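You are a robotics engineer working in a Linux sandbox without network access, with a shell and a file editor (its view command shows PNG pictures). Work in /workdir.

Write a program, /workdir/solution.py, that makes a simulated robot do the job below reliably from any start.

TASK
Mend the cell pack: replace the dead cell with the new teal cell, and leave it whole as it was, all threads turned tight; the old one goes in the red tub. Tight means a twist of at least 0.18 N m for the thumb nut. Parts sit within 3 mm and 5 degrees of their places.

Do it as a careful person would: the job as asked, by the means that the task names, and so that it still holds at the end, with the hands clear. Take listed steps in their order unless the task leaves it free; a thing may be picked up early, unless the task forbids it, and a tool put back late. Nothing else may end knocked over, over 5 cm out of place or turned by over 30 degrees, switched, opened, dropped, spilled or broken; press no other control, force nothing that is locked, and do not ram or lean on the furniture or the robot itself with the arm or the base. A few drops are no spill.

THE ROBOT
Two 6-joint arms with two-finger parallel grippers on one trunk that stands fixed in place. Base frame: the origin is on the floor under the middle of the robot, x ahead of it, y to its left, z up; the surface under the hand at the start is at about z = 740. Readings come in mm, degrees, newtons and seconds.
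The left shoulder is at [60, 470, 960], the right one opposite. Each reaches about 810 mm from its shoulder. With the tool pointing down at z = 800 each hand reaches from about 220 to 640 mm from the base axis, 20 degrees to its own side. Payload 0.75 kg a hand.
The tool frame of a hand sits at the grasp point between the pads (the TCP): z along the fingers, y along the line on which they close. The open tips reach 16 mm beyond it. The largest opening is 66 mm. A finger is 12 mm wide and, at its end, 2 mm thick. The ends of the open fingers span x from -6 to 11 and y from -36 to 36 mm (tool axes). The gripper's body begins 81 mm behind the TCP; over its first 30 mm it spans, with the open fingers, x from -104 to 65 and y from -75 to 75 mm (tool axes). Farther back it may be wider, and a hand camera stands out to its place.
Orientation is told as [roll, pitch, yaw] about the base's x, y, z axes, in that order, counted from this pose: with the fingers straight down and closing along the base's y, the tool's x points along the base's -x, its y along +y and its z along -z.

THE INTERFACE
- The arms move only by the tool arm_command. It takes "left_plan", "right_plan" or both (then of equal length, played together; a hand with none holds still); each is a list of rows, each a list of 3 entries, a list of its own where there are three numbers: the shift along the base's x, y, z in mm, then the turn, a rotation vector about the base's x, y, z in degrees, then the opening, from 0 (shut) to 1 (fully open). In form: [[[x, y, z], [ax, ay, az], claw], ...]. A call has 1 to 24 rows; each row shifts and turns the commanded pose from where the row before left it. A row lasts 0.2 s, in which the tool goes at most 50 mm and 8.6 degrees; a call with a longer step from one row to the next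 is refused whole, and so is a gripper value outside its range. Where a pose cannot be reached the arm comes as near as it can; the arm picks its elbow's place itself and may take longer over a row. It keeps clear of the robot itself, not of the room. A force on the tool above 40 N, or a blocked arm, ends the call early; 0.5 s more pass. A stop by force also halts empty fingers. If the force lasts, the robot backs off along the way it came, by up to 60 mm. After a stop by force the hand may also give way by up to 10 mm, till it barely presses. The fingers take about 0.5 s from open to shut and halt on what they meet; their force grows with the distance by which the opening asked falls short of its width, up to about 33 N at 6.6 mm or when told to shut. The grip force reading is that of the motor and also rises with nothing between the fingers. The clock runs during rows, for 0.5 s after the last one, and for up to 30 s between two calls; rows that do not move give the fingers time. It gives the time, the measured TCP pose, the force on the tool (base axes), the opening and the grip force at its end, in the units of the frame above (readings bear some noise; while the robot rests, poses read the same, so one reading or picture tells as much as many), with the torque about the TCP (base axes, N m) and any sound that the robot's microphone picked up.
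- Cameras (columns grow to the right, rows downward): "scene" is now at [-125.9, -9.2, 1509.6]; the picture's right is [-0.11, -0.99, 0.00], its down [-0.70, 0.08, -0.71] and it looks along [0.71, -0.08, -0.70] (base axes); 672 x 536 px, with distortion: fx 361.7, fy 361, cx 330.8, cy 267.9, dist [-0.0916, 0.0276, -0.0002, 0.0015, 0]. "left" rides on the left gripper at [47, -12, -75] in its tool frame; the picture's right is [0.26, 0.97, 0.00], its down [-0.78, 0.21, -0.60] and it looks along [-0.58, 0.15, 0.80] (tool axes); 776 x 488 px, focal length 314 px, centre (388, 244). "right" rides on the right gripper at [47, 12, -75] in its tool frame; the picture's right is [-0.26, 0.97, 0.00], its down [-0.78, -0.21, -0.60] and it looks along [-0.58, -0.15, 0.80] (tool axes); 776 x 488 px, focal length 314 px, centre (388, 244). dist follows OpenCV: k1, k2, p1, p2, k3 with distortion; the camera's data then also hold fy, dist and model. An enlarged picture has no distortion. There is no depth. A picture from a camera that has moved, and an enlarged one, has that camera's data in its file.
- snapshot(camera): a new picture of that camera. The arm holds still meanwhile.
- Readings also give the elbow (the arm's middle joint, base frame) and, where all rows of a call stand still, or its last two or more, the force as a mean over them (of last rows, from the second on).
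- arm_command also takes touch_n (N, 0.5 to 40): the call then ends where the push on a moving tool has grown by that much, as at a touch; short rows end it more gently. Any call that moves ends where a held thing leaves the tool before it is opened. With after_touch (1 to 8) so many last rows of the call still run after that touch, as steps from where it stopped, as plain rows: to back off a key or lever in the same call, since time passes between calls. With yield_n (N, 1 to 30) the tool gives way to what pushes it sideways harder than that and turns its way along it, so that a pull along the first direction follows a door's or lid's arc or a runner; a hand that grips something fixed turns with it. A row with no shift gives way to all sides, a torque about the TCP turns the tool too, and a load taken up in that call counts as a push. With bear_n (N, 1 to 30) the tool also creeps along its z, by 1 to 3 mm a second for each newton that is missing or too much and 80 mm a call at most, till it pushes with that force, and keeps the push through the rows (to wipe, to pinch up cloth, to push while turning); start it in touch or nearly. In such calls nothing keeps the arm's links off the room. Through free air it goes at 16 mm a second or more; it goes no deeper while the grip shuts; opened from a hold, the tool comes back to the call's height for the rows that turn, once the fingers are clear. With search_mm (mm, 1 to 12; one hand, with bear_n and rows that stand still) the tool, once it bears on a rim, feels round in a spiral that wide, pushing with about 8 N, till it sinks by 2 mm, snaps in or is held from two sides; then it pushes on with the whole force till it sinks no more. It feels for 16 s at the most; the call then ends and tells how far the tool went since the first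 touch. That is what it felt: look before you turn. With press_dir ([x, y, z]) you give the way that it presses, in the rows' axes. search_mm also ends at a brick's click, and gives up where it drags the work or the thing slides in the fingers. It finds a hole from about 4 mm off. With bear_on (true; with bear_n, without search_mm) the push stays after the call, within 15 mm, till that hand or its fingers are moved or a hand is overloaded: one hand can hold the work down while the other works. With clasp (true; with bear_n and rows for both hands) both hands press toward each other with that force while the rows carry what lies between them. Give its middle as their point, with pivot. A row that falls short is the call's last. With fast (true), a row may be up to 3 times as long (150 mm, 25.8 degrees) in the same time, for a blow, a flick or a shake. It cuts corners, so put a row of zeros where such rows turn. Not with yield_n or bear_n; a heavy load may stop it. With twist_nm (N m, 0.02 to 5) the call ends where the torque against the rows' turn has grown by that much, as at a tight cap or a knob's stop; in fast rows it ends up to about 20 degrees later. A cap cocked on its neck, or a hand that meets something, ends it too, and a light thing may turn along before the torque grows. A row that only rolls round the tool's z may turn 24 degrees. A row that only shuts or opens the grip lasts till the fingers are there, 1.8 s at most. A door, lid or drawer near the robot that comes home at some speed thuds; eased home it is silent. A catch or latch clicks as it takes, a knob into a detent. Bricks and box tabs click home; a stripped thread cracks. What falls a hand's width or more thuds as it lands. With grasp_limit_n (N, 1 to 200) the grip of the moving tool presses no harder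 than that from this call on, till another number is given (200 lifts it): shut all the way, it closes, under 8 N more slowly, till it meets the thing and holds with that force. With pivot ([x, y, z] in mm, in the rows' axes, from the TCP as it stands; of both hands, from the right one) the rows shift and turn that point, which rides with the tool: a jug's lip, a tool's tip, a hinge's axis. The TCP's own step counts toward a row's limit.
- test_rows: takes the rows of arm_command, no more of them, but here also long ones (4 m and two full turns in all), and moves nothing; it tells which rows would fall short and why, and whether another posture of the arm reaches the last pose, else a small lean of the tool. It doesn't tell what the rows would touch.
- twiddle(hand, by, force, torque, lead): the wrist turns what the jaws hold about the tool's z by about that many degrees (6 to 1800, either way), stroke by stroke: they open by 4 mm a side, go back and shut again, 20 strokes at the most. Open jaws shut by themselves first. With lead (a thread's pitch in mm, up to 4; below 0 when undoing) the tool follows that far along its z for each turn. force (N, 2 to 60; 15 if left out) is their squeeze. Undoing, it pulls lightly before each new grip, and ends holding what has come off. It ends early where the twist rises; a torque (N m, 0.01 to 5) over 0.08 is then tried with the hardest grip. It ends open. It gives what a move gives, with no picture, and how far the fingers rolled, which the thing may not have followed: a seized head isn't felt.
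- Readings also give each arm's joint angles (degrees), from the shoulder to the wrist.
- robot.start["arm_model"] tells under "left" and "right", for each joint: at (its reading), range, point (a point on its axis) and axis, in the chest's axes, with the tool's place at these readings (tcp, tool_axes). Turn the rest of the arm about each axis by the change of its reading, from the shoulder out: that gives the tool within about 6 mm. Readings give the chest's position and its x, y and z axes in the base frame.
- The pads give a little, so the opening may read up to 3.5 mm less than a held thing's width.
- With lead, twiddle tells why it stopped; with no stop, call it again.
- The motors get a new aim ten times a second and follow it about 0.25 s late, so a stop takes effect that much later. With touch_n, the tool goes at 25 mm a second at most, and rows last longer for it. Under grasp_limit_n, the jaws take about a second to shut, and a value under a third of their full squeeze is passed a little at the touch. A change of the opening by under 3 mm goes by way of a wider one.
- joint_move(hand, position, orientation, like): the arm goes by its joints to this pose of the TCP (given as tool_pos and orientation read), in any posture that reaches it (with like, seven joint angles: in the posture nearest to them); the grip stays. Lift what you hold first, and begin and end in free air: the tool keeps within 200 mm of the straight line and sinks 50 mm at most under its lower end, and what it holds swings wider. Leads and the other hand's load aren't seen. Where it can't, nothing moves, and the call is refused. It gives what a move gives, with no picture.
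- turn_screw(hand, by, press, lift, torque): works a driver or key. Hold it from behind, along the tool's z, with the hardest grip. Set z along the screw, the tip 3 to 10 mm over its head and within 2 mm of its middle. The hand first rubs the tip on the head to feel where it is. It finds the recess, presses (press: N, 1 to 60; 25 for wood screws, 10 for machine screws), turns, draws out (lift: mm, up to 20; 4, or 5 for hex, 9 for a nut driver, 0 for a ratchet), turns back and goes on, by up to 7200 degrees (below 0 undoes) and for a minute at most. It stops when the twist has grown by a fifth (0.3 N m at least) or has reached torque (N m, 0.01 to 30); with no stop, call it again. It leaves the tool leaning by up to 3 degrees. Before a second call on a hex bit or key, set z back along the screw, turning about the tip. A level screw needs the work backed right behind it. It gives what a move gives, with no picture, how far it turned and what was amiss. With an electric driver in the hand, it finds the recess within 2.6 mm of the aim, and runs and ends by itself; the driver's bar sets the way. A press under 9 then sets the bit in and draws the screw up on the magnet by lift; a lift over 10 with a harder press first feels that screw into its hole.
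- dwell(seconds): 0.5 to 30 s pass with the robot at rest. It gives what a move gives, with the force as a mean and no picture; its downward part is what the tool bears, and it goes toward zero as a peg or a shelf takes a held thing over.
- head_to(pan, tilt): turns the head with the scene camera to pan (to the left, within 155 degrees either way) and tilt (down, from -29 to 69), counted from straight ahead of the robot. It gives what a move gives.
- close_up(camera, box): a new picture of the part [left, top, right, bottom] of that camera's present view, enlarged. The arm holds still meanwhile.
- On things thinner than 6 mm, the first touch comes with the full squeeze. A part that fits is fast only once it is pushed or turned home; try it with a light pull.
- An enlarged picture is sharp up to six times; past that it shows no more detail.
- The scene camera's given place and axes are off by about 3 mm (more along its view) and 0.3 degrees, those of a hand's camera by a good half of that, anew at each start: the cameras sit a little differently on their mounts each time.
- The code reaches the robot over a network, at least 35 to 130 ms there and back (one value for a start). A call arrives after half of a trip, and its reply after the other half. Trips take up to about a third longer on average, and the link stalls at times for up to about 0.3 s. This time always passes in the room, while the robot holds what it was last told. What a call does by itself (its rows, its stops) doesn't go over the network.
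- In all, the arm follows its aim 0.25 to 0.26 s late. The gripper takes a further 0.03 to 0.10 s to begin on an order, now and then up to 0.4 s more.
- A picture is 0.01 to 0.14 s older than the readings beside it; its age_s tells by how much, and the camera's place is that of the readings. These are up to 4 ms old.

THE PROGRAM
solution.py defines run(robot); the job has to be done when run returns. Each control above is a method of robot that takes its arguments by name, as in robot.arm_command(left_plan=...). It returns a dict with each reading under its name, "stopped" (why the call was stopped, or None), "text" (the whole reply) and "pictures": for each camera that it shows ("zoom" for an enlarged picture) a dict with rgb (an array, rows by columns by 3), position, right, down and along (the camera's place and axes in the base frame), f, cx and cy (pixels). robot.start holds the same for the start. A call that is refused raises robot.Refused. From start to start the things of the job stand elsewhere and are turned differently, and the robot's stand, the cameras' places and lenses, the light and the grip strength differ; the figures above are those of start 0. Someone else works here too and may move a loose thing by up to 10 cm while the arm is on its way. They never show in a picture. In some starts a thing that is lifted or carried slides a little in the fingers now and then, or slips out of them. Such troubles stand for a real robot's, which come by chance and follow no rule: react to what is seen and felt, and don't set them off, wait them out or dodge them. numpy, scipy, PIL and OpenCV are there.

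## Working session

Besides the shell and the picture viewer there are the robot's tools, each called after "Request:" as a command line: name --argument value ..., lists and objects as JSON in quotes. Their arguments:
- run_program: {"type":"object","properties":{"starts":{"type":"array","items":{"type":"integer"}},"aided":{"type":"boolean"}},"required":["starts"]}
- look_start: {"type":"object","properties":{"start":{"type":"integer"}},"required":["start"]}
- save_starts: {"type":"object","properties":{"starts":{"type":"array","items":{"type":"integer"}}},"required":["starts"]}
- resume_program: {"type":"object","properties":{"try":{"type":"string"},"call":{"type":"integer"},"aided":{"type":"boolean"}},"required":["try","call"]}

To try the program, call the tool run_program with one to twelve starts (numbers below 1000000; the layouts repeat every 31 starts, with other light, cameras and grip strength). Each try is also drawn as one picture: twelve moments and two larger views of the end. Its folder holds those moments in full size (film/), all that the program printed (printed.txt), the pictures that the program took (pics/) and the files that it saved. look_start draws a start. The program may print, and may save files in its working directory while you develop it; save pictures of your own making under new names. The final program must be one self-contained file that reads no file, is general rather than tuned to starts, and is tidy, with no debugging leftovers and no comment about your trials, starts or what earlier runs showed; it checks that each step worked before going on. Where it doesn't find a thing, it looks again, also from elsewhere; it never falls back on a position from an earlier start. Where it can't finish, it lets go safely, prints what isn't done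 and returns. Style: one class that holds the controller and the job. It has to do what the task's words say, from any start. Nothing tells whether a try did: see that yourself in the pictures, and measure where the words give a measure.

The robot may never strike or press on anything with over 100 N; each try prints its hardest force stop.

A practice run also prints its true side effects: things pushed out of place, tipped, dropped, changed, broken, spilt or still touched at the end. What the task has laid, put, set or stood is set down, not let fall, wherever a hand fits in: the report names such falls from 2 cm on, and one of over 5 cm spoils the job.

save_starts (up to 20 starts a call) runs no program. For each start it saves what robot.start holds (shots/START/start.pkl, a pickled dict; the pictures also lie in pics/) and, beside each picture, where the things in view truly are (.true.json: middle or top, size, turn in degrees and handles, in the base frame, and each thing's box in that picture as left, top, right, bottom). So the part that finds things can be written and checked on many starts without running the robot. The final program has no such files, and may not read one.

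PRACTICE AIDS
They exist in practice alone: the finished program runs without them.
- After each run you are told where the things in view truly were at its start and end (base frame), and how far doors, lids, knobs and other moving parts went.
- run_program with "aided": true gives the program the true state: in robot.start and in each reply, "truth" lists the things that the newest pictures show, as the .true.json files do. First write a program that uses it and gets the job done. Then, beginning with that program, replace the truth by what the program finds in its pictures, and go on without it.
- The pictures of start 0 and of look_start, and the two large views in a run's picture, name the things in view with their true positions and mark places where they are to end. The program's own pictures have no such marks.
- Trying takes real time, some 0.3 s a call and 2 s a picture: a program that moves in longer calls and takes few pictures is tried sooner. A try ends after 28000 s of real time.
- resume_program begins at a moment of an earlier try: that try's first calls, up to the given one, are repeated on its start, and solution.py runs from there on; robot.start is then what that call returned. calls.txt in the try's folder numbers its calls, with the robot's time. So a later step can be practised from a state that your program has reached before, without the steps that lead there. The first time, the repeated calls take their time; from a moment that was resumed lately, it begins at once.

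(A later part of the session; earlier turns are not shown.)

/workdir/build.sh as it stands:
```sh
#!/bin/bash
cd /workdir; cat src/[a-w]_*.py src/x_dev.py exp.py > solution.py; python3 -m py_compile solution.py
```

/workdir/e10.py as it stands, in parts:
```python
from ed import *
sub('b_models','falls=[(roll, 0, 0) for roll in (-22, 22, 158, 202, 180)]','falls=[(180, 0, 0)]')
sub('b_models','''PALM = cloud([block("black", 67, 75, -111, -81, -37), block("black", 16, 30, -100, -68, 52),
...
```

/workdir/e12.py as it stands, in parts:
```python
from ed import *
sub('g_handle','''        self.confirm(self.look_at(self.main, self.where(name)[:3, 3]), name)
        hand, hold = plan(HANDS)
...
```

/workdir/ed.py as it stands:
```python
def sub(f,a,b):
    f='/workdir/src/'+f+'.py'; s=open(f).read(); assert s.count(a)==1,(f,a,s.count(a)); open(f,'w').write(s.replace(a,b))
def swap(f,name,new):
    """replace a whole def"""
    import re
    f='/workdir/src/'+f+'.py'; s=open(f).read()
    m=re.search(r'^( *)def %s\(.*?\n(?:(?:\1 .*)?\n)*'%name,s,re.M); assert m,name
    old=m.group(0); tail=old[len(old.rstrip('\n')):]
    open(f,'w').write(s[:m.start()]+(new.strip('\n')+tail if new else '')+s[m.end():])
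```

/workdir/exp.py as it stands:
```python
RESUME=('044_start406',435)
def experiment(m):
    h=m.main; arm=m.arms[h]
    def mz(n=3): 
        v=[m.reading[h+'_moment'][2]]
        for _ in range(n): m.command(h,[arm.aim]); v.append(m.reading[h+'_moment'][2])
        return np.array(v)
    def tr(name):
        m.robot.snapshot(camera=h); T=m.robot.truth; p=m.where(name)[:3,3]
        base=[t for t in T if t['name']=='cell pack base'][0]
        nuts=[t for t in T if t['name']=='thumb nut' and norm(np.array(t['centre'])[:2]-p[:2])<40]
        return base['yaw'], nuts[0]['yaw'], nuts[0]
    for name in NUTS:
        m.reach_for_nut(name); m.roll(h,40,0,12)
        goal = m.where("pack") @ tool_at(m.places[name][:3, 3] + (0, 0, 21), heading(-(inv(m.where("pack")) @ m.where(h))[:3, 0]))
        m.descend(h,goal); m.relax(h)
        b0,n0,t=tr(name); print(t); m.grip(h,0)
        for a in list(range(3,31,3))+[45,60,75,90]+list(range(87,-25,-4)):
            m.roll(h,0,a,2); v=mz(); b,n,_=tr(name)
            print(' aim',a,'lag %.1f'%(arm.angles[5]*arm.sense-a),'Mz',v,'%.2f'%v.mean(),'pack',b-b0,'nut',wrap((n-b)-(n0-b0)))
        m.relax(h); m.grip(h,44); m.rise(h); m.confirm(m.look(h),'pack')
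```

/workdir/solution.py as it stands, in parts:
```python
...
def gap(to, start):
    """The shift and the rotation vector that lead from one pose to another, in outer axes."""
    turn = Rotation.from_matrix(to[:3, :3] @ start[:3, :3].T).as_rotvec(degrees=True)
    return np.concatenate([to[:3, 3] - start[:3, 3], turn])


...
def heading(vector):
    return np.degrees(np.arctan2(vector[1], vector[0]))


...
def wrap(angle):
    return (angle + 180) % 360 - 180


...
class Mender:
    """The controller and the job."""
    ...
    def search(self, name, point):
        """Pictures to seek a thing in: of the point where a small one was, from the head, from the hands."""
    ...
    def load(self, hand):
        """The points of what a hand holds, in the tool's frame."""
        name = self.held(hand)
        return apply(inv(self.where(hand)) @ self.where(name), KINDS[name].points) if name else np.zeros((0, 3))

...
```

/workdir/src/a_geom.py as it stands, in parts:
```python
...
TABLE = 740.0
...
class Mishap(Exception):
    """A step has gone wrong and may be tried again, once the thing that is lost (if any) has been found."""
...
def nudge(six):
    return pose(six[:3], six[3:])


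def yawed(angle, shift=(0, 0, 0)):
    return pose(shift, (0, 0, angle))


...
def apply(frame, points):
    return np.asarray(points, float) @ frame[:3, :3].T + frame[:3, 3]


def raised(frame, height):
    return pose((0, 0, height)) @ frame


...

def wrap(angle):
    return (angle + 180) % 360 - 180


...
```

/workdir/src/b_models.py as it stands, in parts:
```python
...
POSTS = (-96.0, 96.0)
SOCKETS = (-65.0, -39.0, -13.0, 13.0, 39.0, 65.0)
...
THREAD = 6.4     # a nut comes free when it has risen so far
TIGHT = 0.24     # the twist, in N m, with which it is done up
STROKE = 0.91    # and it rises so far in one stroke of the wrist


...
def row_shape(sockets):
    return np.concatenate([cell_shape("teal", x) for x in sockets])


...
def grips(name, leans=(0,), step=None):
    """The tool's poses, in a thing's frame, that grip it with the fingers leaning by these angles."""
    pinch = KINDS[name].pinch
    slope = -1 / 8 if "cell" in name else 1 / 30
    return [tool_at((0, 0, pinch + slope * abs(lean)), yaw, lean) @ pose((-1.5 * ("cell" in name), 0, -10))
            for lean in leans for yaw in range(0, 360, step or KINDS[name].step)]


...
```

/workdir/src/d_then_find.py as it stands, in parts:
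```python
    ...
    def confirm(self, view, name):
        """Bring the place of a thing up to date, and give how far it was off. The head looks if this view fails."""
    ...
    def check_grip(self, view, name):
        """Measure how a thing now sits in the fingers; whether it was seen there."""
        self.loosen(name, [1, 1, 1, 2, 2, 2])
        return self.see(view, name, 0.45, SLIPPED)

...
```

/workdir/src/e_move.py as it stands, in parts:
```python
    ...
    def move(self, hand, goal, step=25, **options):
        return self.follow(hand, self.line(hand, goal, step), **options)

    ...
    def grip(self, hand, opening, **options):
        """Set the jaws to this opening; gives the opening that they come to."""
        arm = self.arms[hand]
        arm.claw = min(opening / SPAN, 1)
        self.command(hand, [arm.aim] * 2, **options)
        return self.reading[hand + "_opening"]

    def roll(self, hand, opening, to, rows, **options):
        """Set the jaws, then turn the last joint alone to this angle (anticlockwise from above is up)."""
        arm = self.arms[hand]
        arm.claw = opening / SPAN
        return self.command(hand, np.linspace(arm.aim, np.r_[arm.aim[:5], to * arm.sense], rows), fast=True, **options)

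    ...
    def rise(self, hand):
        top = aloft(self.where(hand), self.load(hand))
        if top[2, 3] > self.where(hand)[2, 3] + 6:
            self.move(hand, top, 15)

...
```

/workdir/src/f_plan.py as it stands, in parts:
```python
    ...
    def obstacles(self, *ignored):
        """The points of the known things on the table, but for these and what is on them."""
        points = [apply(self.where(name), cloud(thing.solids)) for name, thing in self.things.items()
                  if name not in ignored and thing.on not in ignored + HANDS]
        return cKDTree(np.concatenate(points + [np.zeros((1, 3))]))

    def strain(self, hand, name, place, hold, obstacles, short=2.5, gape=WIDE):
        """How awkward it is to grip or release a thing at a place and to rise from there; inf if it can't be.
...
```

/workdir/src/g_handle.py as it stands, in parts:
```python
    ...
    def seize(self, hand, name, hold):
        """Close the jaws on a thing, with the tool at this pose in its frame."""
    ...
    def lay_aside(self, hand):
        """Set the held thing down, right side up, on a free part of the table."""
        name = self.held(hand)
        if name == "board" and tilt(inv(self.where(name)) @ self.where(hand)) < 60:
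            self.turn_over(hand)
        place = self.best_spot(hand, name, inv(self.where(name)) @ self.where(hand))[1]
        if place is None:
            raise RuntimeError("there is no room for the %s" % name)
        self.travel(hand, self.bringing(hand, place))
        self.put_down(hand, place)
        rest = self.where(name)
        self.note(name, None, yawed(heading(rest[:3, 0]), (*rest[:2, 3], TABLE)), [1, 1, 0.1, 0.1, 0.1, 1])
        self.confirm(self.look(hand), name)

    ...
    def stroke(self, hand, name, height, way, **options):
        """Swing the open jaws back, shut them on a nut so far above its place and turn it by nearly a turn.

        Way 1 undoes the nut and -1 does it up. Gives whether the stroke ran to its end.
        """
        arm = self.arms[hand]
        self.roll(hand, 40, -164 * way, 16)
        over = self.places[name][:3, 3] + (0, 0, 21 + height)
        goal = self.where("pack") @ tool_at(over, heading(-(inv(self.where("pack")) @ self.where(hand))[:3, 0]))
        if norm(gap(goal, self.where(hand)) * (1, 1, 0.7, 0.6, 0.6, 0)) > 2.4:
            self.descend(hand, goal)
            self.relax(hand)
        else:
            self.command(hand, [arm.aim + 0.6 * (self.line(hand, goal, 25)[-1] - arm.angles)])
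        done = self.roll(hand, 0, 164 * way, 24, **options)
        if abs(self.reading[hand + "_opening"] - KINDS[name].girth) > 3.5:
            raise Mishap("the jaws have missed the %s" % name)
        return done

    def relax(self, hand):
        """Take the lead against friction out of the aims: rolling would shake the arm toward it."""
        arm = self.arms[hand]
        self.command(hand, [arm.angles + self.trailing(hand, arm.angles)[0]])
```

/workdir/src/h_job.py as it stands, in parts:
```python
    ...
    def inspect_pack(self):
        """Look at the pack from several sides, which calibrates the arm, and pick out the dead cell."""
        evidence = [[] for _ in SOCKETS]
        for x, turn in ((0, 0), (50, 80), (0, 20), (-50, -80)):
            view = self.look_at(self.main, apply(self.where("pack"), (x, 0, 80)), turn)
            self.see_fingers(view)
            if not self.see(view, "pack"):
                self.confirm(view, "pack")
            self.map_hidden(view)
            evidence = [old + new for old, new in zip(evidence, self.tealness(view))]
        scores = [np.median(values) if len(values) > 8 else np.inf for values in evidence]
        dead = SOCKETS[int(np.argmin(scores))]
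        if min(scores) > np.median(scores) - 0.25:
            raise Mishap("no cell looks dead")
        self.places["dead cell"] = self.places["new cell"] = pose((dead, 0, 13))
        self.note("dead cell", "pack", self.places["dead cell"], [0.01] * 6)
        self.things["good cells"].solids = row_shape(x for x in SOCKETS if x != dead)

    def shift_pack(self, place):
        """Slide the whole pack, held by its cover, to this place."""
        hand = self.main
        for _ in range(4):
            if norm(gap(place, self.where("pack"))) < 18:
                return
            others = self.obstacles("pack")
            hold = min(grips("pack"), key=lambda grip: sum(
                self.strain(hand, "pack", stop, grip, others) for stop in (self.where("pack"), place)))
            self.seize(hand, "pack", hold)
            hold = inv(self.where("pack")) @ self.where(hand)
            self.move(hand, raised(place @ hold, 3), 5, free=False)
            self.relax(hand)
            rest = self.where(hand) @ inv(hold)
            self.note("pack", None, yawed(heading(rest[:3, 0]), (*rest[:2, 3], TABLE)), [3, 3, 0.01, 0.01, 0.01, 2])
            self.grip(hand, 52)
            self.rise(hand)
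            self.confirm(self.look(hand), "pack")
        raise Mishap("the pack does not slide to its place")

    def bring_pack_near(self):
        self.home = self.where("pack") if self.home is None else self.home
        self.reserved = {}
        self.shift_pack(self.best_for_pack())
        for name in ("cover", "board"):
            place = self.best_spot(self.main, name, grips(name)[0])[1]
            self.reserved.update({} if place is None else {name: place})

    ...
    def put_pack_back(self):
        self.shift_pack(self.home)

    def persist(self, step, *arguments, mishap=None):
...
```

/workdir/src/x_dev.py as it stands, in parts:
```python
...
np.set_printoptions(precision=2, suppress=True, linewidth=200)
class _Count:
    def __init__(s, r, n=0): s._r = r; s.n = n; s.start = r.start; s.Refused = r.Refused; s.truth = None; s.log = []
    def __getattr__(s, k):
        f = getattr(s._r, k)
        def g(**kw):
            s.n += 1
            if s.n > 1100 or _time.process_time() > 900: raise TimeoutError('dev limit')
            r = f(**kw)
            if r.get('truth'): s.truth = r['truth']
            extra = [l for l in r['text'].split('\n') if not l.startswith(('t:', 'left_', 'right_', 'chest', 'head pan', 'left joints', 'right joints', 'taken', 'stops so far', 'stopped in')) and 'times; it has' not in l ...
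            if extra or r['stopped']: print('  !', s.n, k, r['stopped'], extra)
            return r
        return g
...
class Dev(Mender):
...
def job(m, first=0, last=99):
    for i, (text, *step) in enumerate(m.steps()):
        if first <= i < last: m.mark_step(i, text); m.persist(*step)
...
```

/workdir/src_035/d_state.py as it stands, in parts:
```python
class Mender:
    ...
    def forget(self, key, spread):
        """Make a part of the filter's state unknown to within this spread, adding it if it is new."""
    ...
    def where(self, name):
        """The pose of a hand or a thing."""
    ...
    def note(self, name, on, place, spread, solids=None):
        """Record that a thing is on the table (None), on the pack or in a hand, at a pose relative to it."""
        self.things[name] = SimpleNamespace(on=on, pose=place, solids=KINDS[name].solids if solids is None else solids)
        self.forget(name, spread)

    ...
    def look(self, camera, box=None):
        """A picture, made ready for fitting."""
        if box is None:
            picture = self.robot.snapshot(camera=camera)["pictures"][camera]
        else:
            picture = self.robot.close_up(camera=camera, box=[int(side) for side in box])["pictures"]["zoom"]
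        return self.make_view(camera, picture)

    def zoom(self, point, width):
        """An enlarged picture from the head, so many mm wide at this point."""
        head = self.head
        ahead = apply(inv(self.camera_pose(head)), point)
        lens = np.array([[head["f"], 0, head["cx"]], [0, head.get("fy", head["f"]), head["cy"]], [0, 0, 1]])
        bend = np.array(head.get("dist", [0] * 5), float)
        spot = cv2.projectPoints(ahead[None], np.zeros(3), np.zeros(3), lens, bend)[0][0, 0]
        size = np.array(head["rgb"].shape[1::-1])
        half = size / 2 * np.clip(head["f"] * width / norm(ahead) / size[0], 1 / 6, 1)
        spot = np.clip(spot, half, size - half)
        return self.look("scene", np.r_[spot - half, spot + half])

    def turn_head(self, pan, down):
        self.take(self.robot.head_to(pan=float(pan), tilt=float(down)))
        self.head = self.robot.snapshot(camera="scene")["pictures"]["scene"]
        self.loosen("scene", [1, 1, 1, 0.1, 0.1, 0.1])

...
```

```bash
cd /workdir && rm -rf src_044 && cp -r src src_044 && cat > e13.py <<'EOF'
from ed import *
sub('g_handle','''        arm = self.arms[hand]
        self.roll(hand, 40, -164 * way, 16)
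        over = self.places[name][:3, 3] + (0, 0, 21 + height)
        goal =''','''        arm, over = self.arms[hand], self.places[name][:3, 3] + (0, 0, 21 + height)
        drawn_aside = norm((self.where(hand)[:3, 3] - apply(self.where("pack"), over))[:2]) > 3.2
        self.roll(hand, 40, -164 * way, 16)
        if drawn_aside:
            self.confirm(self.zoom(self.where(hand)[:3, 3], 400), "pack")
        goal =''')
EOF
python3 e13.py; sed -n '/MARK 5/,/MARK 6/p' runs/044_start411/log.txt | cut -c1-110 | head -40; sed -n '/MARK 13/,/MARK 14/p' runs/044_start409/log.txt | grep "roll\|fit" | cut -c1-110; grep "MARK 13\|MARK 5 " runs/044_start405/log.txt runs/044_start411/log.txt
```

```text
MARK 5 take off the second nut 110 t 293.5
  fit 114 left pack 189 0.93  [-0.1  0.3  0.  -0.  -0.   0.2]
  fit 114 left second nut 55 0.97  [-0.1 -0.   0.1  0.  -0.  -0. ]
  roll 116 [ 95.8  -0.2 149.9] J6 -164 Mz -0.01 o 40.2 0.0s
  settle 117 0 [-0.2 -0.1 -0.6] [-0.2 -0.1 -0.6  0.2 -0.2  0. ] F 6 6
  descend 117 left [453. 112. 859.] yaw -204 lean 0 [  42.   42.   64.    0.   74. -164.] 0.0s
  roll 119 [ 96.3  -1.2 119.5] J6 163 Mz -0.01 o 23.7 0.0s
  roll 120 [ 96.5  -0.9 119.9] J6 -164 Mz -0.02 o 39.7 0.0s
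  roll 122 [ 97.4  -1.8 120.6] J6 163 Mz -0.03 o 24.2 0.0s
  roll 123 [ 95.8   1.1 119.7] J6 -164 Mz 0.01 o 39.7 0.0s
  roll 125 [ 98.2  -2.5 120.8] J6 163 Mz -0.01 o 24.3 0.0s
  roll 126 [ 97.3  -0.7 121.2] J6 -164 Mz -0.01 o 40.0 0.0s
  roll 128 [ 99.4  -3.3 122.5] J6 163 Mz -0.04 o 23.8 0.0s
  roll 129 [ 95.6   0.6 120.1] J6 -164 Mz 0.0 o 39.9 0.0s
  roll 131 [ 97.6  -2.1 121.7] J6 163 Mz -0.09 o 23.9 0.0s
  roll 132 [ 94.6  -0.9 118.9] J6 -163 Mz 0.0 o 39.8 0.0s
  settle 132 3 [ 1.3 -1.1  3.8] [ 0.3 -0.6  0.3  0.6 -0.   0.3] F 1 13
  descend 135 left [452. 113. 862.] yaw -204 lean 1 [  42.   41.   65.    0.   73. -164.] 0.0s
  roll 137 [ 96.6  -2.9 123.9] J6 163 Mz -0.02 o 23.5 0.0s
  roll 138 [ 95.8  -0.1 123.9] J6 -164 Mz -0.04 o 39.7 0.0s
  roll 140 [ 97.8  -2.2 126.6] J6 164 Mz 0.02 o 23.6 0.0s
  roll 141 [ 97.2   0.6 126.6] J6 -164 Mz 0.01 o 39.6 0.0s
  settle 141 1 [-0.9  1.  -3.2] [-0.3  0.6 -0.7  0.6  0.1  0.1] F 3 5
  descend 142 left [453. 112. 864.] yaw -203 lean 1 [  42.   41.   64.    0.   74. -164.] 0.0s
  roll 144 [ 98.   -2.  125.1] J6 163 Mz 0.02 o 23.8 0.0s
  fit 145 scene pack 590 0.85 WIDE [  1.8 -11.5  -0.1  -0.   -0.    5.7]
  fit 147 scene pack 640 0.84  [-0.  0. -0. -0. -0. -0.]
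  roll 149 [ 96.7   3.5 159.3] J6 0 Mz 0.0 o 23.5 0.0s
  fit 150 left second nut 42 1.00 WIDE [ 2.5 -0.1 -1.4 -0.2  0.7  0. ]
  best_spot 150 left second nut 1.4 [455. 490. 740.] yaw 15 lean 0 4.2s
  fit 153 left second nut 44 1.00  [-0.1  0.   0.  -0.1  0.2  0. ]
  settle 154 0 [ 0.6 -0.2  0.6] [ 0.6 -0.2  0.6 -0.1 -0.2 -0.3] F 5 5
  fit 159 left second nut 46 0.87  [-0.   0.2  0.2  0.  -0.   0. ]
MARK 6 take off the cover 159 t 418.0
  fit 331 left pack 180 0.90  [ 0.4 -0.3  0.2  0.  -0.  -0.2]
  fit 331 left first nut 53 0.92  [-0.1  0.   0.  -0.   0.   0. ]
  roll 333 [-96.7   0.9 151.8] J6 164 Mz -0.03 o 39.4 0.0s
  roll 337 [-96.5  -0.1 124.1] J6 -163 Mz 0.12 o 23.6 0.0s
  roll 338 [-95.2   1.1 124.9] J6 164 Mz 0.05 o 39.8 0.0s
  roll 340 [-95.9  -0.5 123.9] J6 -163 Mz 0.07 o 24.1 0.0s
  roll 341 [-96.3  -0.1 124.2] J6 164 Mz -0.07 o 39.4 0.0s
  roll 343 [-96.    0.1 123.3] J6 -163 Mz 0.01 o 23.6 0.0s
  roll 344 [-95.6   0.3 123.8] J6 163 Mz -0.03 o 39.5 0.0s
  roll 346 [-96.    2.  122.7] J6 -163 Mz 0.12 o 23.5 0.0s
  roll 347 [-96.3   1.1 123.2] J6 164 Mz -0.01 o 39.7 0.0s
  roll 350 [-96.   -1.3 119.6] J6 -163 Mz 0.05 o 24.0 0.0s
  roll 351 [-94.8   0.3 120.2] J6 164 Mz -0.05 o 40.0 0.0s
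  roll 353 [-95.   -1.9 119.6] J6 -164 Mz 0.02 o 23.2 0.0s
  roll 354 [-95.2  -0.6 120.2] J6 164 Mz 0.01 o 40.4 0.0s
  roll 356 [-103.5    5.3  119.5] J6 -67 Mz -0.32 o 21.9 0.0s
  fit 359 left pack 552 0.96  [-0.8  1.4  0.   0.1 -0.  -0.6]
  fit 359 left first nut 45 0.87  [-0.1 -0.1 -0.1  0.  -0.   0. ]
  fit 362 left pack 187 0.91  [ 0.1  0.3  0.1 -0.   0.  -0.1]
  fit 362 left first nut 43 0.91  [-0.  -0.   0.3  0.  -0.   0. ]
  roll 364 [-95.   -0.4 152.5] J6 164 Mz -0.03 o 39.8 0.0s
  roll 368 [-96.   -0.4 119. ] J6 139 Mz -0.25 o 23.6 0.0s
  fit 371 left pack 161 0.98  [-1.3 -0.1 -0.2  0.   0.1  0.1]
  fit 371 left first nut 55 0.97  [ 0.2  0.   0.1  0.   0.  -0. ]
MARK 14 fit the second nut 371 t 768.0
runs/044_start405/log.txt:MARK 5 take off the second nut 111 t 255.5
runs/044_start405/log.txt:MARK 13 tighten the first nut 345 t 699.0
runs/044_start411/log.txt:MARK 5 take off the second nut 110 t 293.5
runs/044_start411/log.txt:MARK 13 tighten the first nut 363 t 734.9
```

```bash
cd /workdir && printf "RESUME=('044_start405',345)\ndef experiment(m): job(m,13)\n" > exp.py && ./build.sh
```

```text
(no output)
```

Request:
resume_program --try "044_start405" --call 345 --aided true

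```text
start 405: the program ran to its end; ended at 996 s after 121 calls; force stops 0; side effects: none; picture: runs/047_start405/film.png
truly, at the start (base frame, mm): cell pack base middle [491.0, 87.0, 794.0], turned -110.0 degrees; teal cell middle [514.0, 148.0, 785.0], turned -110.0 degrees; teal cell middle [505.0, 124.0, 785.0], turned -110.0 degrees; teal cell middle [496.0, 100.0, 785.0], turned -110.0 degrees; teal cell middle [570.0, -81.0, 781.0], turned -5.0 degrees; teal cell middle [478.0, 51.0, 785.0], turned -110.0 degrees; teal cell middle [468.0, 26.0, 785.0], turned -110.0 degrees; cell spacer middle [491.0, 87.0, 805.0], turned -110.0 degrees; charge board middle [491.0, 88.0, 823.0], turned -110.0 degrees; pack cover middle [491.0, 87.0, 832.0], turned -110.0 degrees; thumb nut middle [525.0, 177.0, 844.0], turned -110.0 degrees; thumb nut middle [458.0, -3.0, 844.0], turned -110.0 degrees; dead cell middle [487.0, 75.0, 785.0], turned -110.0 degrees; red tub top [382.0, -128.0, 744.0], turned -90.0 degrees; reject tub middle [382.0, -128.0, 757.0], turned -90.0 degrees; cell holder middle [576.0, -135.0, 750.0], turned -91.0 degrees
truly, at the end (base frame, mm): cell pack base middle [486.0, 90.0, 794.0], turned -111.0 degrees; teal cell middle [510.0, 150.0, 785.0], turned -111.0 degrees; teal cell middle [500.0, 126.0, 785.0], turned -111.0 degrees; teal cell middle [491.0, 102.0, 785.0], turned -111.0 degrees; teal cell middle [482.0, 78.0, 785.0], turned -29.0 degrees; teal cell middle [472.0, 54.0, 785.0], turned -111.0 degrees; teal cell middle [463.0, 30.0, 785.0], turned -111.0 degrees; cell spacer middle [486.0, 91.0, 805.0], turned -111.0 degrees; charge board middle [486.0, 90.0, 823.0], turned -111.0 degrees; pack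 cover middle [486.0, 90.0, 832.0], turned -111.0 degrees; thumb nut middle [521.0, 179.0, 844.0], turned 111.0 degrees; thumb nut middle [452.0, 1.0, 844.0], turned 107.0 degrees; dead cell middle [374.0, -148.0, 753.0], turned -12.0 degrees; red tub top [382.0, -128.0, 744.0], turned -90.0 degrees; turbine casing middle [362.0, 525.0, 762.0], turned 180.0 degrees; spacer ring middle [337.0, 632.0, 760.0], turned -90.0 degrees
```

```bash
cd /workdir && grep "roll\|fit .* pack\|MARK\|again" runs/047_start405/log.txt | cut -c1-110
```

```text
MARK 13 tighten the first nut 345 t 699.0
  fit 348 left pack 372 0.81  [ 0.1  0.1  0.1 -0.   0.   0. ]
  roll 350 [-97.1  -1.4 151.1] J6 163 Mz -0.02 o 40.4 0.0s
  roll 353 [-96.8  -0.1 124. ] J6 -163 Mz 0.03 o 24.2 0.0s
  roll 354 [-96.4  -0.5 124.5] J6 163 Mz 0.02 o 40.2 0.0s
  roll 356 [-96.9   1.9 123.9] J6 -164 Mz 0.03 o 24.0 0.0s
  roll 357 [-95.7   0.7 123.8] J6 163 Mz 0.02 o 40.0 0.0s
  roll 359 [-97.2   1.  123. ] J6 -164 Mz 0.04 o 23.8 0.0s
  roll 360 [-95.8   0.9 123. ] J6 164 Mz 0.0 o 39.5 0.0s
  roll 362 [-96.6   0.  122.1] J6 -164 Mz 0.02 o 23.8 0.0s
  roll 363 [-95.4   0.1 122.2] J6 163 Mz -0.03 o 39.6 0.0s
  roll 365 [-97.3  -0.1 121.5] J6 -163 Mz -0.02 o 23.5 0.0s
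  roll 366 [-96.8  -0.1 121.6] J6 163 Mz 0.0 o 39.4 0.0s
  roll 368 [-98.2   1.5 120.5] J6 -163 Mz 0.08 o 23.6 0.0s
  roll 369 [-96.    1.2 120.4] J6 163 Mz 0.02 o 39.6 0.0s
  roll 371 [-100.9    1.6  119.6] J6 -106 Mz -0.23 o 23.6 0.0s
  fit 374 left pack 498 0.92  [-1.1 -0.7 -0.1  0.1  0.  -0.5]
  fit 377 left pack 428 0.90  [-1.1  0.8 -0.1 -0.   0.1 -0. ]
  roll 379 [-97.9   2.3 151.5] J6 164 Mz 0.0 o 39.6 0.0s
  roll 382 [-96.6  -0.1 118.7] J6 155 Mz -0.35 o 23.7 0.0s
  fit 385 left pack 334 0.79  [-1.  -0.7 -0.2  0.1  0.1 -0.1]
MARK 14 fit the second nut 385 t 812.7
  fit 399 left pack 531 0.92  [ 0.3  0.9  0.2  0.   0.  -0. ]
  fit 402 left pack 536 0.92  [-0.  -0.   0.1  0.   0.   0. ]
  fit 408 left pack 569 0.93  [ 0.2 -0.2 -0.1 -0.  -0.  -0. ]
MARK 15 tighten the second nut 408 t 849.5
  fit 411 left pack 515 0.97  [ 0.4  0.2 -0.2 -0.  -0.  -0. ]
  roll 413 [ 94.6   2.  153.2] J6 164 Mz 0.01 o 40.3 0.0s
  roll 417 [ 95.6   1.2 122.7] J6 -163 Mz 0.04 o 24.1 0.0s
  roll 418 [ 95.4   1.7 123. ] J6 163 Mz -0.02 o 40.0 0.0s
  roll 420 [ 95.8   0.3 122.3] J6 -163 Mz 0.01 o 23.8 0.0s
  roll 421 [ 95.5   0.1 122.7] J6 163 Mz -0.03 o 40.1 0.0s
  roll 423 [ 95.9   0.4 121.9] J6 -163 Mz 0.02 o 24.0 0.0s
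  roll 424 [ 95.7   0.6 122.1] J6 163 Mz 0.01 o 40.2 0.0s
  roll 426 [ 95.8  -0.8 121.2] J6 -163 Mz 0.04 o 24.2 0.0s
  roll 427 [ 95.6  -0.3 122.3] J6 163 Mz -0.02 o 40.1 0.0s
  roll 429 [ 96.3  -0.1 121.5] J6 -163 Mz 0.02 o 24.1 0.0s
  roll 430 [ 96.4   0.9 121.6] J6 163 Mz -0.03 o 40.2 0.0s
  roll 432 [ 96.8  -0.8 120.6] J6 -163 Mz 0.08 o 23.9 0.0s
  roll 433 [ 96.1  -0.4 120.9] J6 164 Mz -0.02 o 40.1 0.0s
  roll 435 [ 95.8  -0.3 120. ] J6 -113 Mz -0.26 o 23.3 0.0s
  fit 438 left pack 176 0.82  [ 1.7 -1.2 -0.2  0.  -0.  -0.3]
  fit 441 left pack 542 0.96  [ 0.3  1.  -0.1  0.   0.  -0. ]
  roll 443 [ 93.2  -1.6 147.1] J6 164 Mz -0.03 o 39.9 0.0s
  roll 447 [ 96.3  -0.4 119.1] J6 141 Mz -0.28 o 23.5 0.0s
  fit 450 left pack 184 0.86  [-1.1 -1.1  0.  -0.  -0.   0.1]
MARK 16 put the pack back 450 t 959.9
  fit 454 left pack 525 0.94  [ 1.   0.5 -0.   0.1  0.   0. ]
  fit 460 left pack 599 0.97  [0.3 0.4 0.2 0.3 0.1 0. ]
  fit 465 left pack 473 0.91  [ 1.  -0.4 -0.3  0.1  0.  -0. ]
MARK 17 clear the hands 465 t 988.5
MARK end 466 t 996.0
```

```bash
cd /workdir && cat > t41.py <<'EOF'
import glob,re,sys,pickle,numpy as np
import solution as S
np.set_printoptions(precision=1,suppress=True,linewidth=200)
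for d in sorted(sum((glob.glob('runs/%s_*'%r) for r in sys.argv[1:]),[])):
    t=open(d+'/log.txt').read(); out=[]; tp=[]
    views=sorted(int(f[-8:-4]) for f in glob.glob(d+'/views/*.pkl'))
    for k in (2,17):
        n=int(re.search(r'MARK %d [a-z ]+(\d+)'%k,t).group(1))
        m=S.Mender.__new__(S.Mender); m.__dict__.update(pickle.load(open(d+'/state_%d.pkl'%n,'rb')))
        T=pickle.load(open(d+'/views/%04d.pkl'%max(v for v in views if v<=n),'rb'))[3]
        c=np.mean([x['centre'][:2] for x in T if x['name'] in('cell pack base','cell spacer')],0); y=[x['yaw'] for x in T if x['name']=='cell pack base'][0]
        P=m.where('pack'); out.append(np.r_[P[:2,3]-c,S.wrap(S.heading(P[:3,0])-y)]); tp.append(np.r_[c,y])
    print(d[5:],'err start',out[0],'end',out[1],'diff',out[1]-out[0],'est resid',S.gap(P,m.home)[[0,1,5]],'true',tp[1]-tp[0])
EOF
python3 t41.py 044; python3 - <<'EOF'
import glob,json,collections
c=collections.Counter()
for f in glob.glob('/workdir/shots/*/pics/*scene*.true.json'):
    j=json.load(open(f)); L=j if isinstance(j,list) else next(v for v in j.values() if isinstance(v,list))
    for t in L:
        if 'cell'==t['name'][-4:]: c[t['name'],t.get('tilt')]+=1
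print(c)
EOF
```

```text
044_start400 err start [ 5.4 -1.9  0.3] end [ 4.4 -0.7  0.2] diff [-1.   1.2 -0.1] est resid [ 2.   3.2 -0.1] true [3. 2. 0.]
044_start401 err start [-0.2 -1.  -0.2] end [ 0.5  1.2 -0. ] diff [0.7 2.2 0.2] est resid [0.2 8.2 0.2] true [-0.5  6.   0. ]
044_start402 err start [ 3.1 -1.6 -0.2] end [ 2.7  0.1 -0.4] diff [-0.4  1.7 -0.2] est resid [0.6 1.7 1.8] true [1. 0. 2.]
044_start403 err start [-3.4 -2.8 -0.4] end [-3.  -0.7 -0.2] diff [0.5 2.1 0.2] est resid [-3.   5.6  0.2] true [-3.5  3.5  0. ]
044_start404 err start [ 0.2 -2.2  0.1] end [-0.2 -0.8  0.5] diff [-0.4  1.4  0.4] est resid [-3.4  6.4  0.4] true [-3.  5.  0.]
044_start405 err start [-3.  -4.4 -0.9] end [ 0.4 -0.5  0.1] diff [3.4 3.8 1. ] est resid [-2.1  4.8  0. ] true [-5.5  1.  -1. ]
044_start406 err start [ 2.4 -1.5 -0.4] end [ 2.2 -2.7 -0.2] diff [-0.2 -1.2  0.2] est resid [-7.2  1.3  0.2] true [-7.   2.5  0. ]
044_start407 err start [ 2.1 -1.3 -0.2] end [ 2.8 -1.2 -0.5] diff [ 0.7  0.1 -0.3] est resid [-1.3  7.1  0.7] true [-2.  7.  1.]
044_start408 err start [-0.7 -0.  -0.5] end [-1.3  1.7 -0.3] diff [-0.6  1.8  0.2] est resid [ 1.9  2.8 -2.8] true [ 2.5  1.  -3. ]
044_start409 err start [-1.5  2.5  0.3] end [-2.4  2.1  0.1] diff [-0.8 -0.4 -0.2] est resid [-1.3  4.6  0.8] true [-0.5  5.   1. ]
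044_start410 err start [2.1 1.3 0.5] end [ 0.9  1.1 -0.3] diff [-1.2 -0.2 -0.8] est resid [-1.2  5.8  0.2] true [0. 6. 1.]
044_start411 err start [1.4 0.6 0.3] end [-0.8 -1.   0.2] diff [-2.2 -1.6 -0. ] est resid [-5.7  4.4  1. ] true [-3.5  6.   1. ]
Counter({('teal cell', 0): 184, ('dead cell', 0): 30})
```

```bash
cd /workdir && cat > e14.py <<'EOF'
from ed import *
swap('h_job','shift_pack','''    def shift_pack(self, place, within=18):
        """Slide the whole pack, held by its cover, till both its ends are about so near to this place."""
        def miss():
            ends = [(x, 0, 0) for x in POSTS]
            return norm(apply(place, ends) - apply(self.where("pack"), ends), axis=1).max()

        if miss() < within:
            return
        hand, others = self.main, self.obstacles("pack")
        self.seize(hand, "pack", min(grips("pack"), key=lambda grip: sum(
            self.strain(hand, "pack", stop, grip, others) for stop in (self.where("pack"), place))))
        goal = raised(self.where(hand), 3)
        for _ in range(6):
            hold, goal = inv(self.where("pack")) @ self.where(hand), place @ inv(self.where("pack")) @ goal
            self.move(hand, goal, 5, free=False)
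            self.note("pack", None, on_table(self.where(hand) @ inv(hold)), [3, 3, 0.01, 0.01, 0.01, 2])
            self.confirm(self.look(hand), "pack")
            if not within < miss() < 25:
                break
        self.relax(hand)
        self.grip(hand, 52)
        self.rise(hand)
        self.confirm(self.look(hand), "pack")
        if miss() > within + 8:
            raise Mishap("the pack does not slide to its place")
''')
sub('h_job','''        self.home = self.where("pack") if self.home is None else self.home
''','')
sub('h_job','''        self.things["good cells"].solids = row_shape(x for x in SOCKETS if x != dead)
''','''        self.things["good cells"].solids = row_shape(x for x in SOCKETS if x != dead)
        self.remember_home()

    def remember_home(self):
        """Keep a copy of the pack's pose in the filter, where it gains from all later calibration."""
        self.home = self.things["pack"].pose
        self.forget("home", [0] * 6)
        home, pack = self.slots["home"], self.slots["pack"]
        self.state[home] = self.state[pack]
        self.doubt[home] = self.doubt[pack]
        self.doubt[:, home] = self.doubt[:, pack]
''')
sub('h_job','''        self.shift_pack(self.home)
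''','''        self.shift_pack(self.home @ nudge(self.state[self.slots["home"]]), 1.5)
''')
sub('g_handle','''        rest = self.where(name)
        self.note(name, None, yawed(heading(rest[:3, 0]), (*rest[:2, 3], TABLE)), [1, 1, 0.1, 0.1, 0.1, 1])
''','''        self.note(name, None, on_table(self.where(name)), [1, 1, 0.1, 0.1, 0.1, 1])
''')
sub('a_geom','''def wrap(angle):
    return (angle + 180) % 360 - 180
''','''def on_table(frame):
    """The nearest pose that stands level on the table."""
    return yawed(heading(frame[:3, 0]), (*frame[:2, 3], TABLE))
''')
sub('x_dev','''class _Count:''','''def wrap(angle): return (angle + 180) % 360 - 180
class _Count:''')
sub('d_state','''        head = self.head
        ahead = apply''','''        way = point - self.head["position"]
        if way @ self.head["along"] < 0.83 * norm(way):
            self.turn_head(heading(way), 50)
        head = self.head
        ahead = apply''')
sub('b_models','''TIGHT = 0.24     # the twist, in N m, with which it is done up
STROKE = 0.91    # and it rises so far in one stroke of the wrist
''','''STROKE = 0.91    # it rises so far in one stroke of the wrist
TIGHT = 0.24     # and is done up with this twist, in N m
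''')
EOF
python3 e14.py; grep -n "wrap" src/[a-w]*.py; grep -h "MARK 16" runs/044_start40[678]/log.txt
cat > exp.py <<'EOF'
_n=_os.getcwd().split('start')[-1].split('/')[0]
import re as _re
RESUME=('044_start'+_n,int(_re.search(r'MARK 16 [a-z ]+(\d+)',open('/workdir/runs/044_start%s/log.txt'%_n).read()).group(1))) if 'start' in _os.getcwd() else None
def experiment(m):
    m.forget('home',[0]*6); mv=m.confirm
    def c(v,n):
        r=mv(v,n); print('   miss',gap(m.where('pack'),m.home).round(1),m.reading[m.main+'_contact_force']); return r
    Dev.confirm=lambda s,v,n: c(v,n)
    job(m,16)
EOF
./build.sh
```

```text
MARK 16 put the pack back 435 t 924.6
MARK 16 put the pack back 435 t 895.3
MARK 16 put the pack back 429 t 956.8
```

Request:
resume_program --try "044_start406" --call 435 --aided true

```text
start 406: the program ran to its end; ended at 961 s after 19 calls; force stops 0; side effects: none; picture: runs/048_start406/film.png
truly, at the start (base frame, mm): cell pack base middle [499.0, 178.0, 794.0], turned -79.0 degrees; teal cell middle [487.0, 242.0, 785.0], turned -79.0 degrees; teal cell middle [491.0, 217.0, 785.0], turned -79.0 degrees; teal cell middle [496.0, 191.0, 785.0], turned -79.0 degrees; teal cell middle [596.0, 43.0, 772.0], turned -41.0 degrees; teal cell middle [506.0, 140.0, 785.0], turned -79.0 degrees; teal cell middle [511.0, 115.0, 785.0], turned -79.0 degrees; cell spacer middle [499.0, 178.0, 805.0], turned -79.0 degrees; charge board middle [498.0, 178.0, 823.0], turned -79.0 degrees; pack cover middle [499.0, 178.0, 832.0], turned -79.0 degrees; thumb nut middle [481.0, 273.0, 844.0], turned -79.0 degrees; thumb nut middle [516.0, 84.0, 844.0], turned -79.0 degrees; dead cell middle [501.0, 166.0, 785.0], turned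 -79.0 degrees; red tub top [382.0, -128.0, 744.0], turned -90.0 degrees; reject tub middle [382.0, -128.0, 757.0], turned -90.0 degrees; cell holder middle [537.0, -128.0, 750.0], turned -90.0 degrees
truly, at the end (base frame, mm): cell pack base middle [497.0, 178.0, 794.0], turned -79.0 degrees; teal cell middle [485.0, 242.0, 785.0], turned -79.0 degrees; teal cell middle [490.0, 216.0, 785.0], turned -79.0 degrees; teal cell middle [495.0, 191.0, 785.0], turned -79.0 degrees; teal cell middle [500.0, 166.0, 785.0], turned -168.0 degrees; teal cell middle [505.0, 140.0, 785.0], turned -79.0 degrees; teal cell middle [510.0, 114.0, 785.0], turned -79.0 degrees; cell spacer middle [498.0, 179.0, 805.0], turned -79.0 degrees; charge board middle [497.0, 178.0, 823.0], turned -79.0 degrees; pack cover middle [498.0, 178.0, 832.0], turned -79.0 degrees; thumb nut middle [479.0, 272.0, 844.0], turned -164.0 degrees; thumb nut middle [515.0, 84.0, 844.0], turned -116.0 degrees; dead cell middle [383.0, -150.0, 753.0], turned 179.0 degrees; red tub top [382.0, -128.0, 744.0], turned -90.0 degrees; spacer ring middle [337.0, 632.0, 760.0], turned -90.0 degrees; turbine casing middle [362.0, 525.0, 762.0], turned 180.0 degrees
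```

Request:
resume_program --try "044_start408" --call 429 --aided true

```text
start 408: the program ran to its end; ended at 994 s after 25 calls; force stops 0; side effects: none; picture: runs/049_start408/film.png
truly, at the start (base frame, mm): cell pack base middle [475.0, 216.0, 794.0], turned -106.0 degrees; teal cell middle [493.0, 278.0, 785.0], turned -106.0 degrees; teal cell middle [486.0, 253.0, 785.0], turned -106.0 degrees; teal cell middle [479.0, 228.0, 785.0], turned -106.0 degrees; teal cell middle [639.0, 115.0, 772.0], turned 174.0 degrees; teal cell middle [464.0, 178.0, 785.0], turned -106.0 degrees; teal cell middle [457.0, 153.0, 785.0], turned -106.0 degrees; cell spacer middle [475.0, 216.0, 805.0], turned -106.0 degrees; charge board middle [475.0, 216.0, 823.0], turned -106.0 degrees; pack cover middle [475.0, 216.0, 832.0], turned -106.0 degrees; thumb nut middle [502.0, 308.0, 844.0], turned -106.0 degrees; thumb nut middle [448.0, 123.0, 844.0], turned -106.0 degrees; dead cell middle [472.0, 203.0, 785.0], turned -106.0 degrees; red tub top [432.0, -28.0, 744.0], turned -90.0 degrees; reject tub middle [432.0, -28.0, 757.0], turned -90.0 degrees; cell holder middle [587.0, -28.0, 750.0], turned -90.0 degrees
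truly, at the end (base frame, mm): cell pack base middle [474.0, 218.0, 794.0], turned -105.0 degrees; teal cell middle [491.0, 280.0, 785.0], turned -105.0 degrees; teal cell middle [484.0, 255.0, 785.0], turned -105.0 degrees; teal cell middle [477.0, 230.0, 785.0], turned -106.0 degrees; teal cell middle [470.0, 205.0, 785.0], turned -165.0 degrees; teal cell middle [463.0, 180.0, 785.0], turned -105.0 degrees; teal cell middle [457.0, 155.0, 785.0], turned -105.0 degrees; cell spacer middle [473.0, 218.0, 805.0], turned -105.0 degrees; charge board middle [473.0, 218.0, 823.0], turned -106.0 degrees; pack cover middle [474.0, 218.0, 832.0], turned -106.0 degrees; thumb nut middle [499.0, 310.0, 844.0], turned 165.0 degrees; thumb nut middle [448.0, 125.0, 844.0], turned 145.0 degrees; dead cell middle [447.0, -47.0, 753.0], turned 77.0 degrees; red tub top [432.0, -28.0, 744.0], turned -90.0 degrees; turbine casing middle [412.0, 625.0, 762.0], turned -180.0 degrees; spacer ring middle [387.0, 732.0, 760.0], turned -90.0 degrees
```

```bash
cd /workdir && cut -c1-120 runs/048_start406/log.txt runs/049_start408/log.txt
```

```text
MARK 16 put the pack back 435 t 924.6
  fit 439 left pack 588 0.98  [ 1.3  0.2 -0.2 -0.  -0.   0. ]
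   miss [-65.5  32.2  -0.   -0.    0.    1.1] [12.2, -9.7, 0.0]
  settle 440 3 [1.2 1.  1.6] [-0.9  0.6 -0.4 -0.   0.4 -0.3] F 4 3
  descend 443 left [437. 208. 841.] yaw -78 lean 0 [ 35.  30.  91.  -2.  61. -42.] 0.1s
  fit 445 left pack 585 0.98  [ 0.3 -0.  -0.7 -0.1 -0.3 -0.1]
  seize 445 32.8 33.0 0.9s
  fit 447 left pack 479 0.88  [ 0.9  1.7 -0.1 -0.  -0.1  0.2]
   miss [-6.3  1.7 -0.  -0.  -0.   0.1] [-23.7, 14.7, 1.7]
  fit 449 left pack 485 0.89  [ 0.2  0.1  0.2 -0.  -0.1  0.1]
   miss [-0.4 -0.5  0.  -0.  -0.   0. ] [-24.0, 14.2, 1.1]
  fit 453 left pack 541 0.97  [-0.  -1.7 -0.4 -0.   0.  -0.1]
   miss [-1.9 -0.8  0.  -0.  -0.  -0. ] [-1.6, 0.4, -6.4]
MARK 17 clear the hands 453 t 956.4
MARK end 454 t 961.4
cpu 7.448450384
MARK 16 put the pack back 429 t 956.8
  fit 433 left pack 585 0.99  [ 0.9  0.4 -0.1  0.1 -0.   0. ]
   miss [ 1.9  2.   0.  -0.   0.  -2.8] [15.1, -8.4, -1.4]
  settle 434 0 [-0.4  0.7 -1.3] [-0.4  0.7 -1.3 -0.  -0.3 -0.1] F 3 3
  descend 434 left [477. 217. 842.] yaw -109 lean 0 [ 29.  34.  82.   7.  64. -80.] 0.0s
  fit 436 left pack 571 0.98  [ 0.3 -0.  -0.5 -0.1 -0.1 -0.1]
  seize 436 32.7 33.3 0.9s
  fit 438 left pack 568 0.97  [ 0.8  0.5 -0.  -0.  -0.  -0.3]
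   miss [-0.2  2.  -0.   0.  -0.  -1.6] [9.1, -3.1, -9.5]
  fit 440 left pack 518 0.93  [-0.7  0.1  0.6 -0.  -0.1 -0. ]
   miss [-1.  -0.6  0.  -0.  -0.   1.2] [-10.9, 6.6, -14.1]
  fit 442 left pack 62 0.32  [ 1.7  0.7  0.1  0.  -0.  -0.4]
  fit 443 scene pack 418 0.84  [-1.   3.2  0.  -0.  -0.   0.3]
   miss [ 3.  -1.1 -0.   0.  -0.   0.4] [-6.5, 3.1, -14.1]
  fit 445 left pack 564 0.97  [ 0.9 -3.6 -0.4  0.   0.  -0.3]
   miss [-1.1 -0.8 -0.   0.  -0.  -0.4] [16.5, -9.2, -5.9]
  fit 447 left pack 568 0.97  [ 0.  -0.  -0.2  0.  -0.   0. ]
   miss [-1.2 -0.7 -0.   0.  -0.  -0.4] [9.3, -7.4, -11.2]
  fit 449 left pack 533 0.94  [ 0.4  0.9  0.2 -0.  -0.   0. ]
   miss [-1.6  2.5  0.   0.  -0.   0.6] [-9.0, 4.2, -15.2]
  fit 453 left pack 531 0.99  [-0.1 -0.5 -0.2 -0.   0.   0. ]
   miss [-2.1  2.7  0.   0.  -0.   0.6] [0.4, -0.9, -6.8]
MARK 17 clear the hands 453 t 989.0
MARK end 454 t 993.5
cpu 11.240043891
```

```bash
cd /workdir && ./fv 49 3 0.62 408:440pack 408:442pack 408:443pack
```

```text
(no output)
```

View /tmp/a.png

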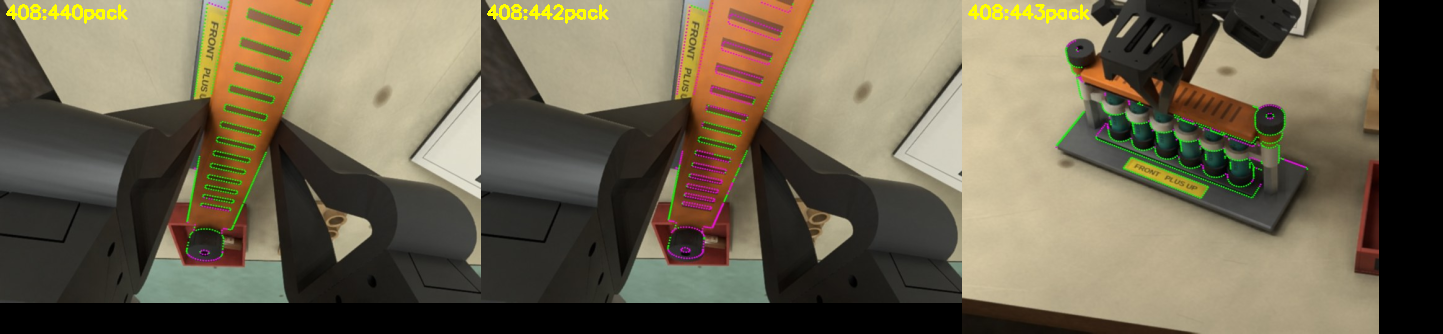

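```bash
cd /workdir && cat > e15.py <<'EOF'
from ed import *
swap('h_job','shift_pack','''    def shift_pack(self, place, within=18):
        """Slide the whole pack, held by its cover, till both its ends are about so near to this place."""
        def miss():
            ends = [(x, 0, 0) for x in POSTS]
            return norm(apply(place, ends) - apply(on_table(self.where("pack")), ends), axis=1).max()

        hand, place, others = self.main, on_table(place), self.obstacles("pack")
        if miss() < within:
            return
        self.seize(hand, "pack", min(grips("pack"), key=lambda grip: sum(
            self.strain(hand, "pack", stop, grip, others) for stop in (self.where("pack"), place))))
        goal = raised(self.where(hand), 3)
        for allowed in within + np.linspace(-0.5, 1.5, 5):
            hold = inv(self.where("pack")) @ self.where(hand)
            goal = place @ inv(on_table(self.where("pack"))) @ goal
            self.move(hand, goal, 5, free=False)
            self.note("pack", None, self.where(hand) @ inv(hold), [1] * 6)
            self.check_grip(self.look(hand), "pack")
            if not allowed < miss() < 25:
                break
        self.relax(hand)
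        self.note("pack", None, on_table(self.where("pack")), [3, 3, 0.01, 0.01, 0.01, 2])
        self.grip(hand, 52)
        self.rise(hand)
        self.confirm(self.look(hand), "pack")
        if miss() > within + 8:
            raise Mishap("the pack does not slide to its place")
''')
sub('h_job','["home"]]), 1.5)','["home"]]), 2)')
EOF
python3 e15.py; ./build.sh
```

```text
(no output)
```

Request:
resume_program --try "044_start408" --call 429 --aided true

```text
start 408: the program ran to its end; ended at 989 s after 23 calls; force stops 0; side effects: none; picture: runs/050_start408/film.png
truly, at the start (base frame, mm): cell pack base middle [475.0, 216.0, 794.0], turned -106.0 degrees; teal cell middle [493.0, 278.0, 785.0], turned -106.0 degrees; teal cell middle [486.0, 253.0, 785.0], turned -106.0 degrees; teal cell middle [479.0, 228.0, 785.0], turned -106.0 degrees; teal cell middle [639.0, 115.0, 772.0], turned 174.0 degrees; teal cell middle [464.0, 178.0, 785.0], turned -106.0 degrees; teal cell middle [457.0, 153.0, 785.0], turned -106.0 degrees; cell spacer middle [475.0, 216.0, 805.0], turned -106.0 degrees; charge board middle [475.0, 216.0, 823.0], turned -106.0 degrees; pack cover middle [475.0, 216.0, 832.0], turned -106.0 degrees; thumb nut middle [502.0, 308.0, 844.0], turned -106.0 degrees; thumb nut middle [448.0, 123.0, 844.0], turned -106.0 degrees; dead cell middle [472.0, 203.0, 785.0], turned -106.0 degrees; red tub top [432.0, -28.0, 744.0], turned -90.0 degrees; reject tub middle [432.0, -28.0, 757.0], turned -90.0 degrees; cell holder middle [587.0, -28.0, 750.0], turned -90.0 degrees
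truly, at the end (base frame, mm): cell pack base middle [481.0, 218.0, 794.0], turned -108.0 degrees; teal cell middle [500.0, 280.0, 785.0], turned -108.0 degrees; teal cell middle [492.0, 255.0, 785.0], turned -108.0 degrees; teal cell middle [485.0, 231.0, 785.0], turned -108.0 degrees; teal cell middle [476.0, 206.0, 785.0], turned -167.0 degrees; teal cell middle [469.0, 181.0, 785.0], turned -108.0 degrees; teal cell middle [461.0, 156.0, 785.0], turned -108.0 degrees; cell spacer middle [480.0, 218.0, 805.0], turned -108.0 degrees; charge board middle [480.0, 219.0, 823.0], turned -108.0 degrees; pack cover middle [481.0, 219.0, 832.0], turned -108.0 degrees; thumb nut middle [510.0, 310.0, 844.0], turned 162.0 degrees; thumb nut middle [451.0, 127.0, 844.0], turned 143.0 degrees; dead cell middle [447.0, -47.0, 753.0], turned 77.0 degrees; red tub top [432.0, -28.0, 744.0], turned -90.0 degrees; turbine casing middle [412.0, 625.0, 762.0], turned -180.0 degrees; spacer ring middle [387.0, 732.0, 760.0], turned -90.0 degrees
```

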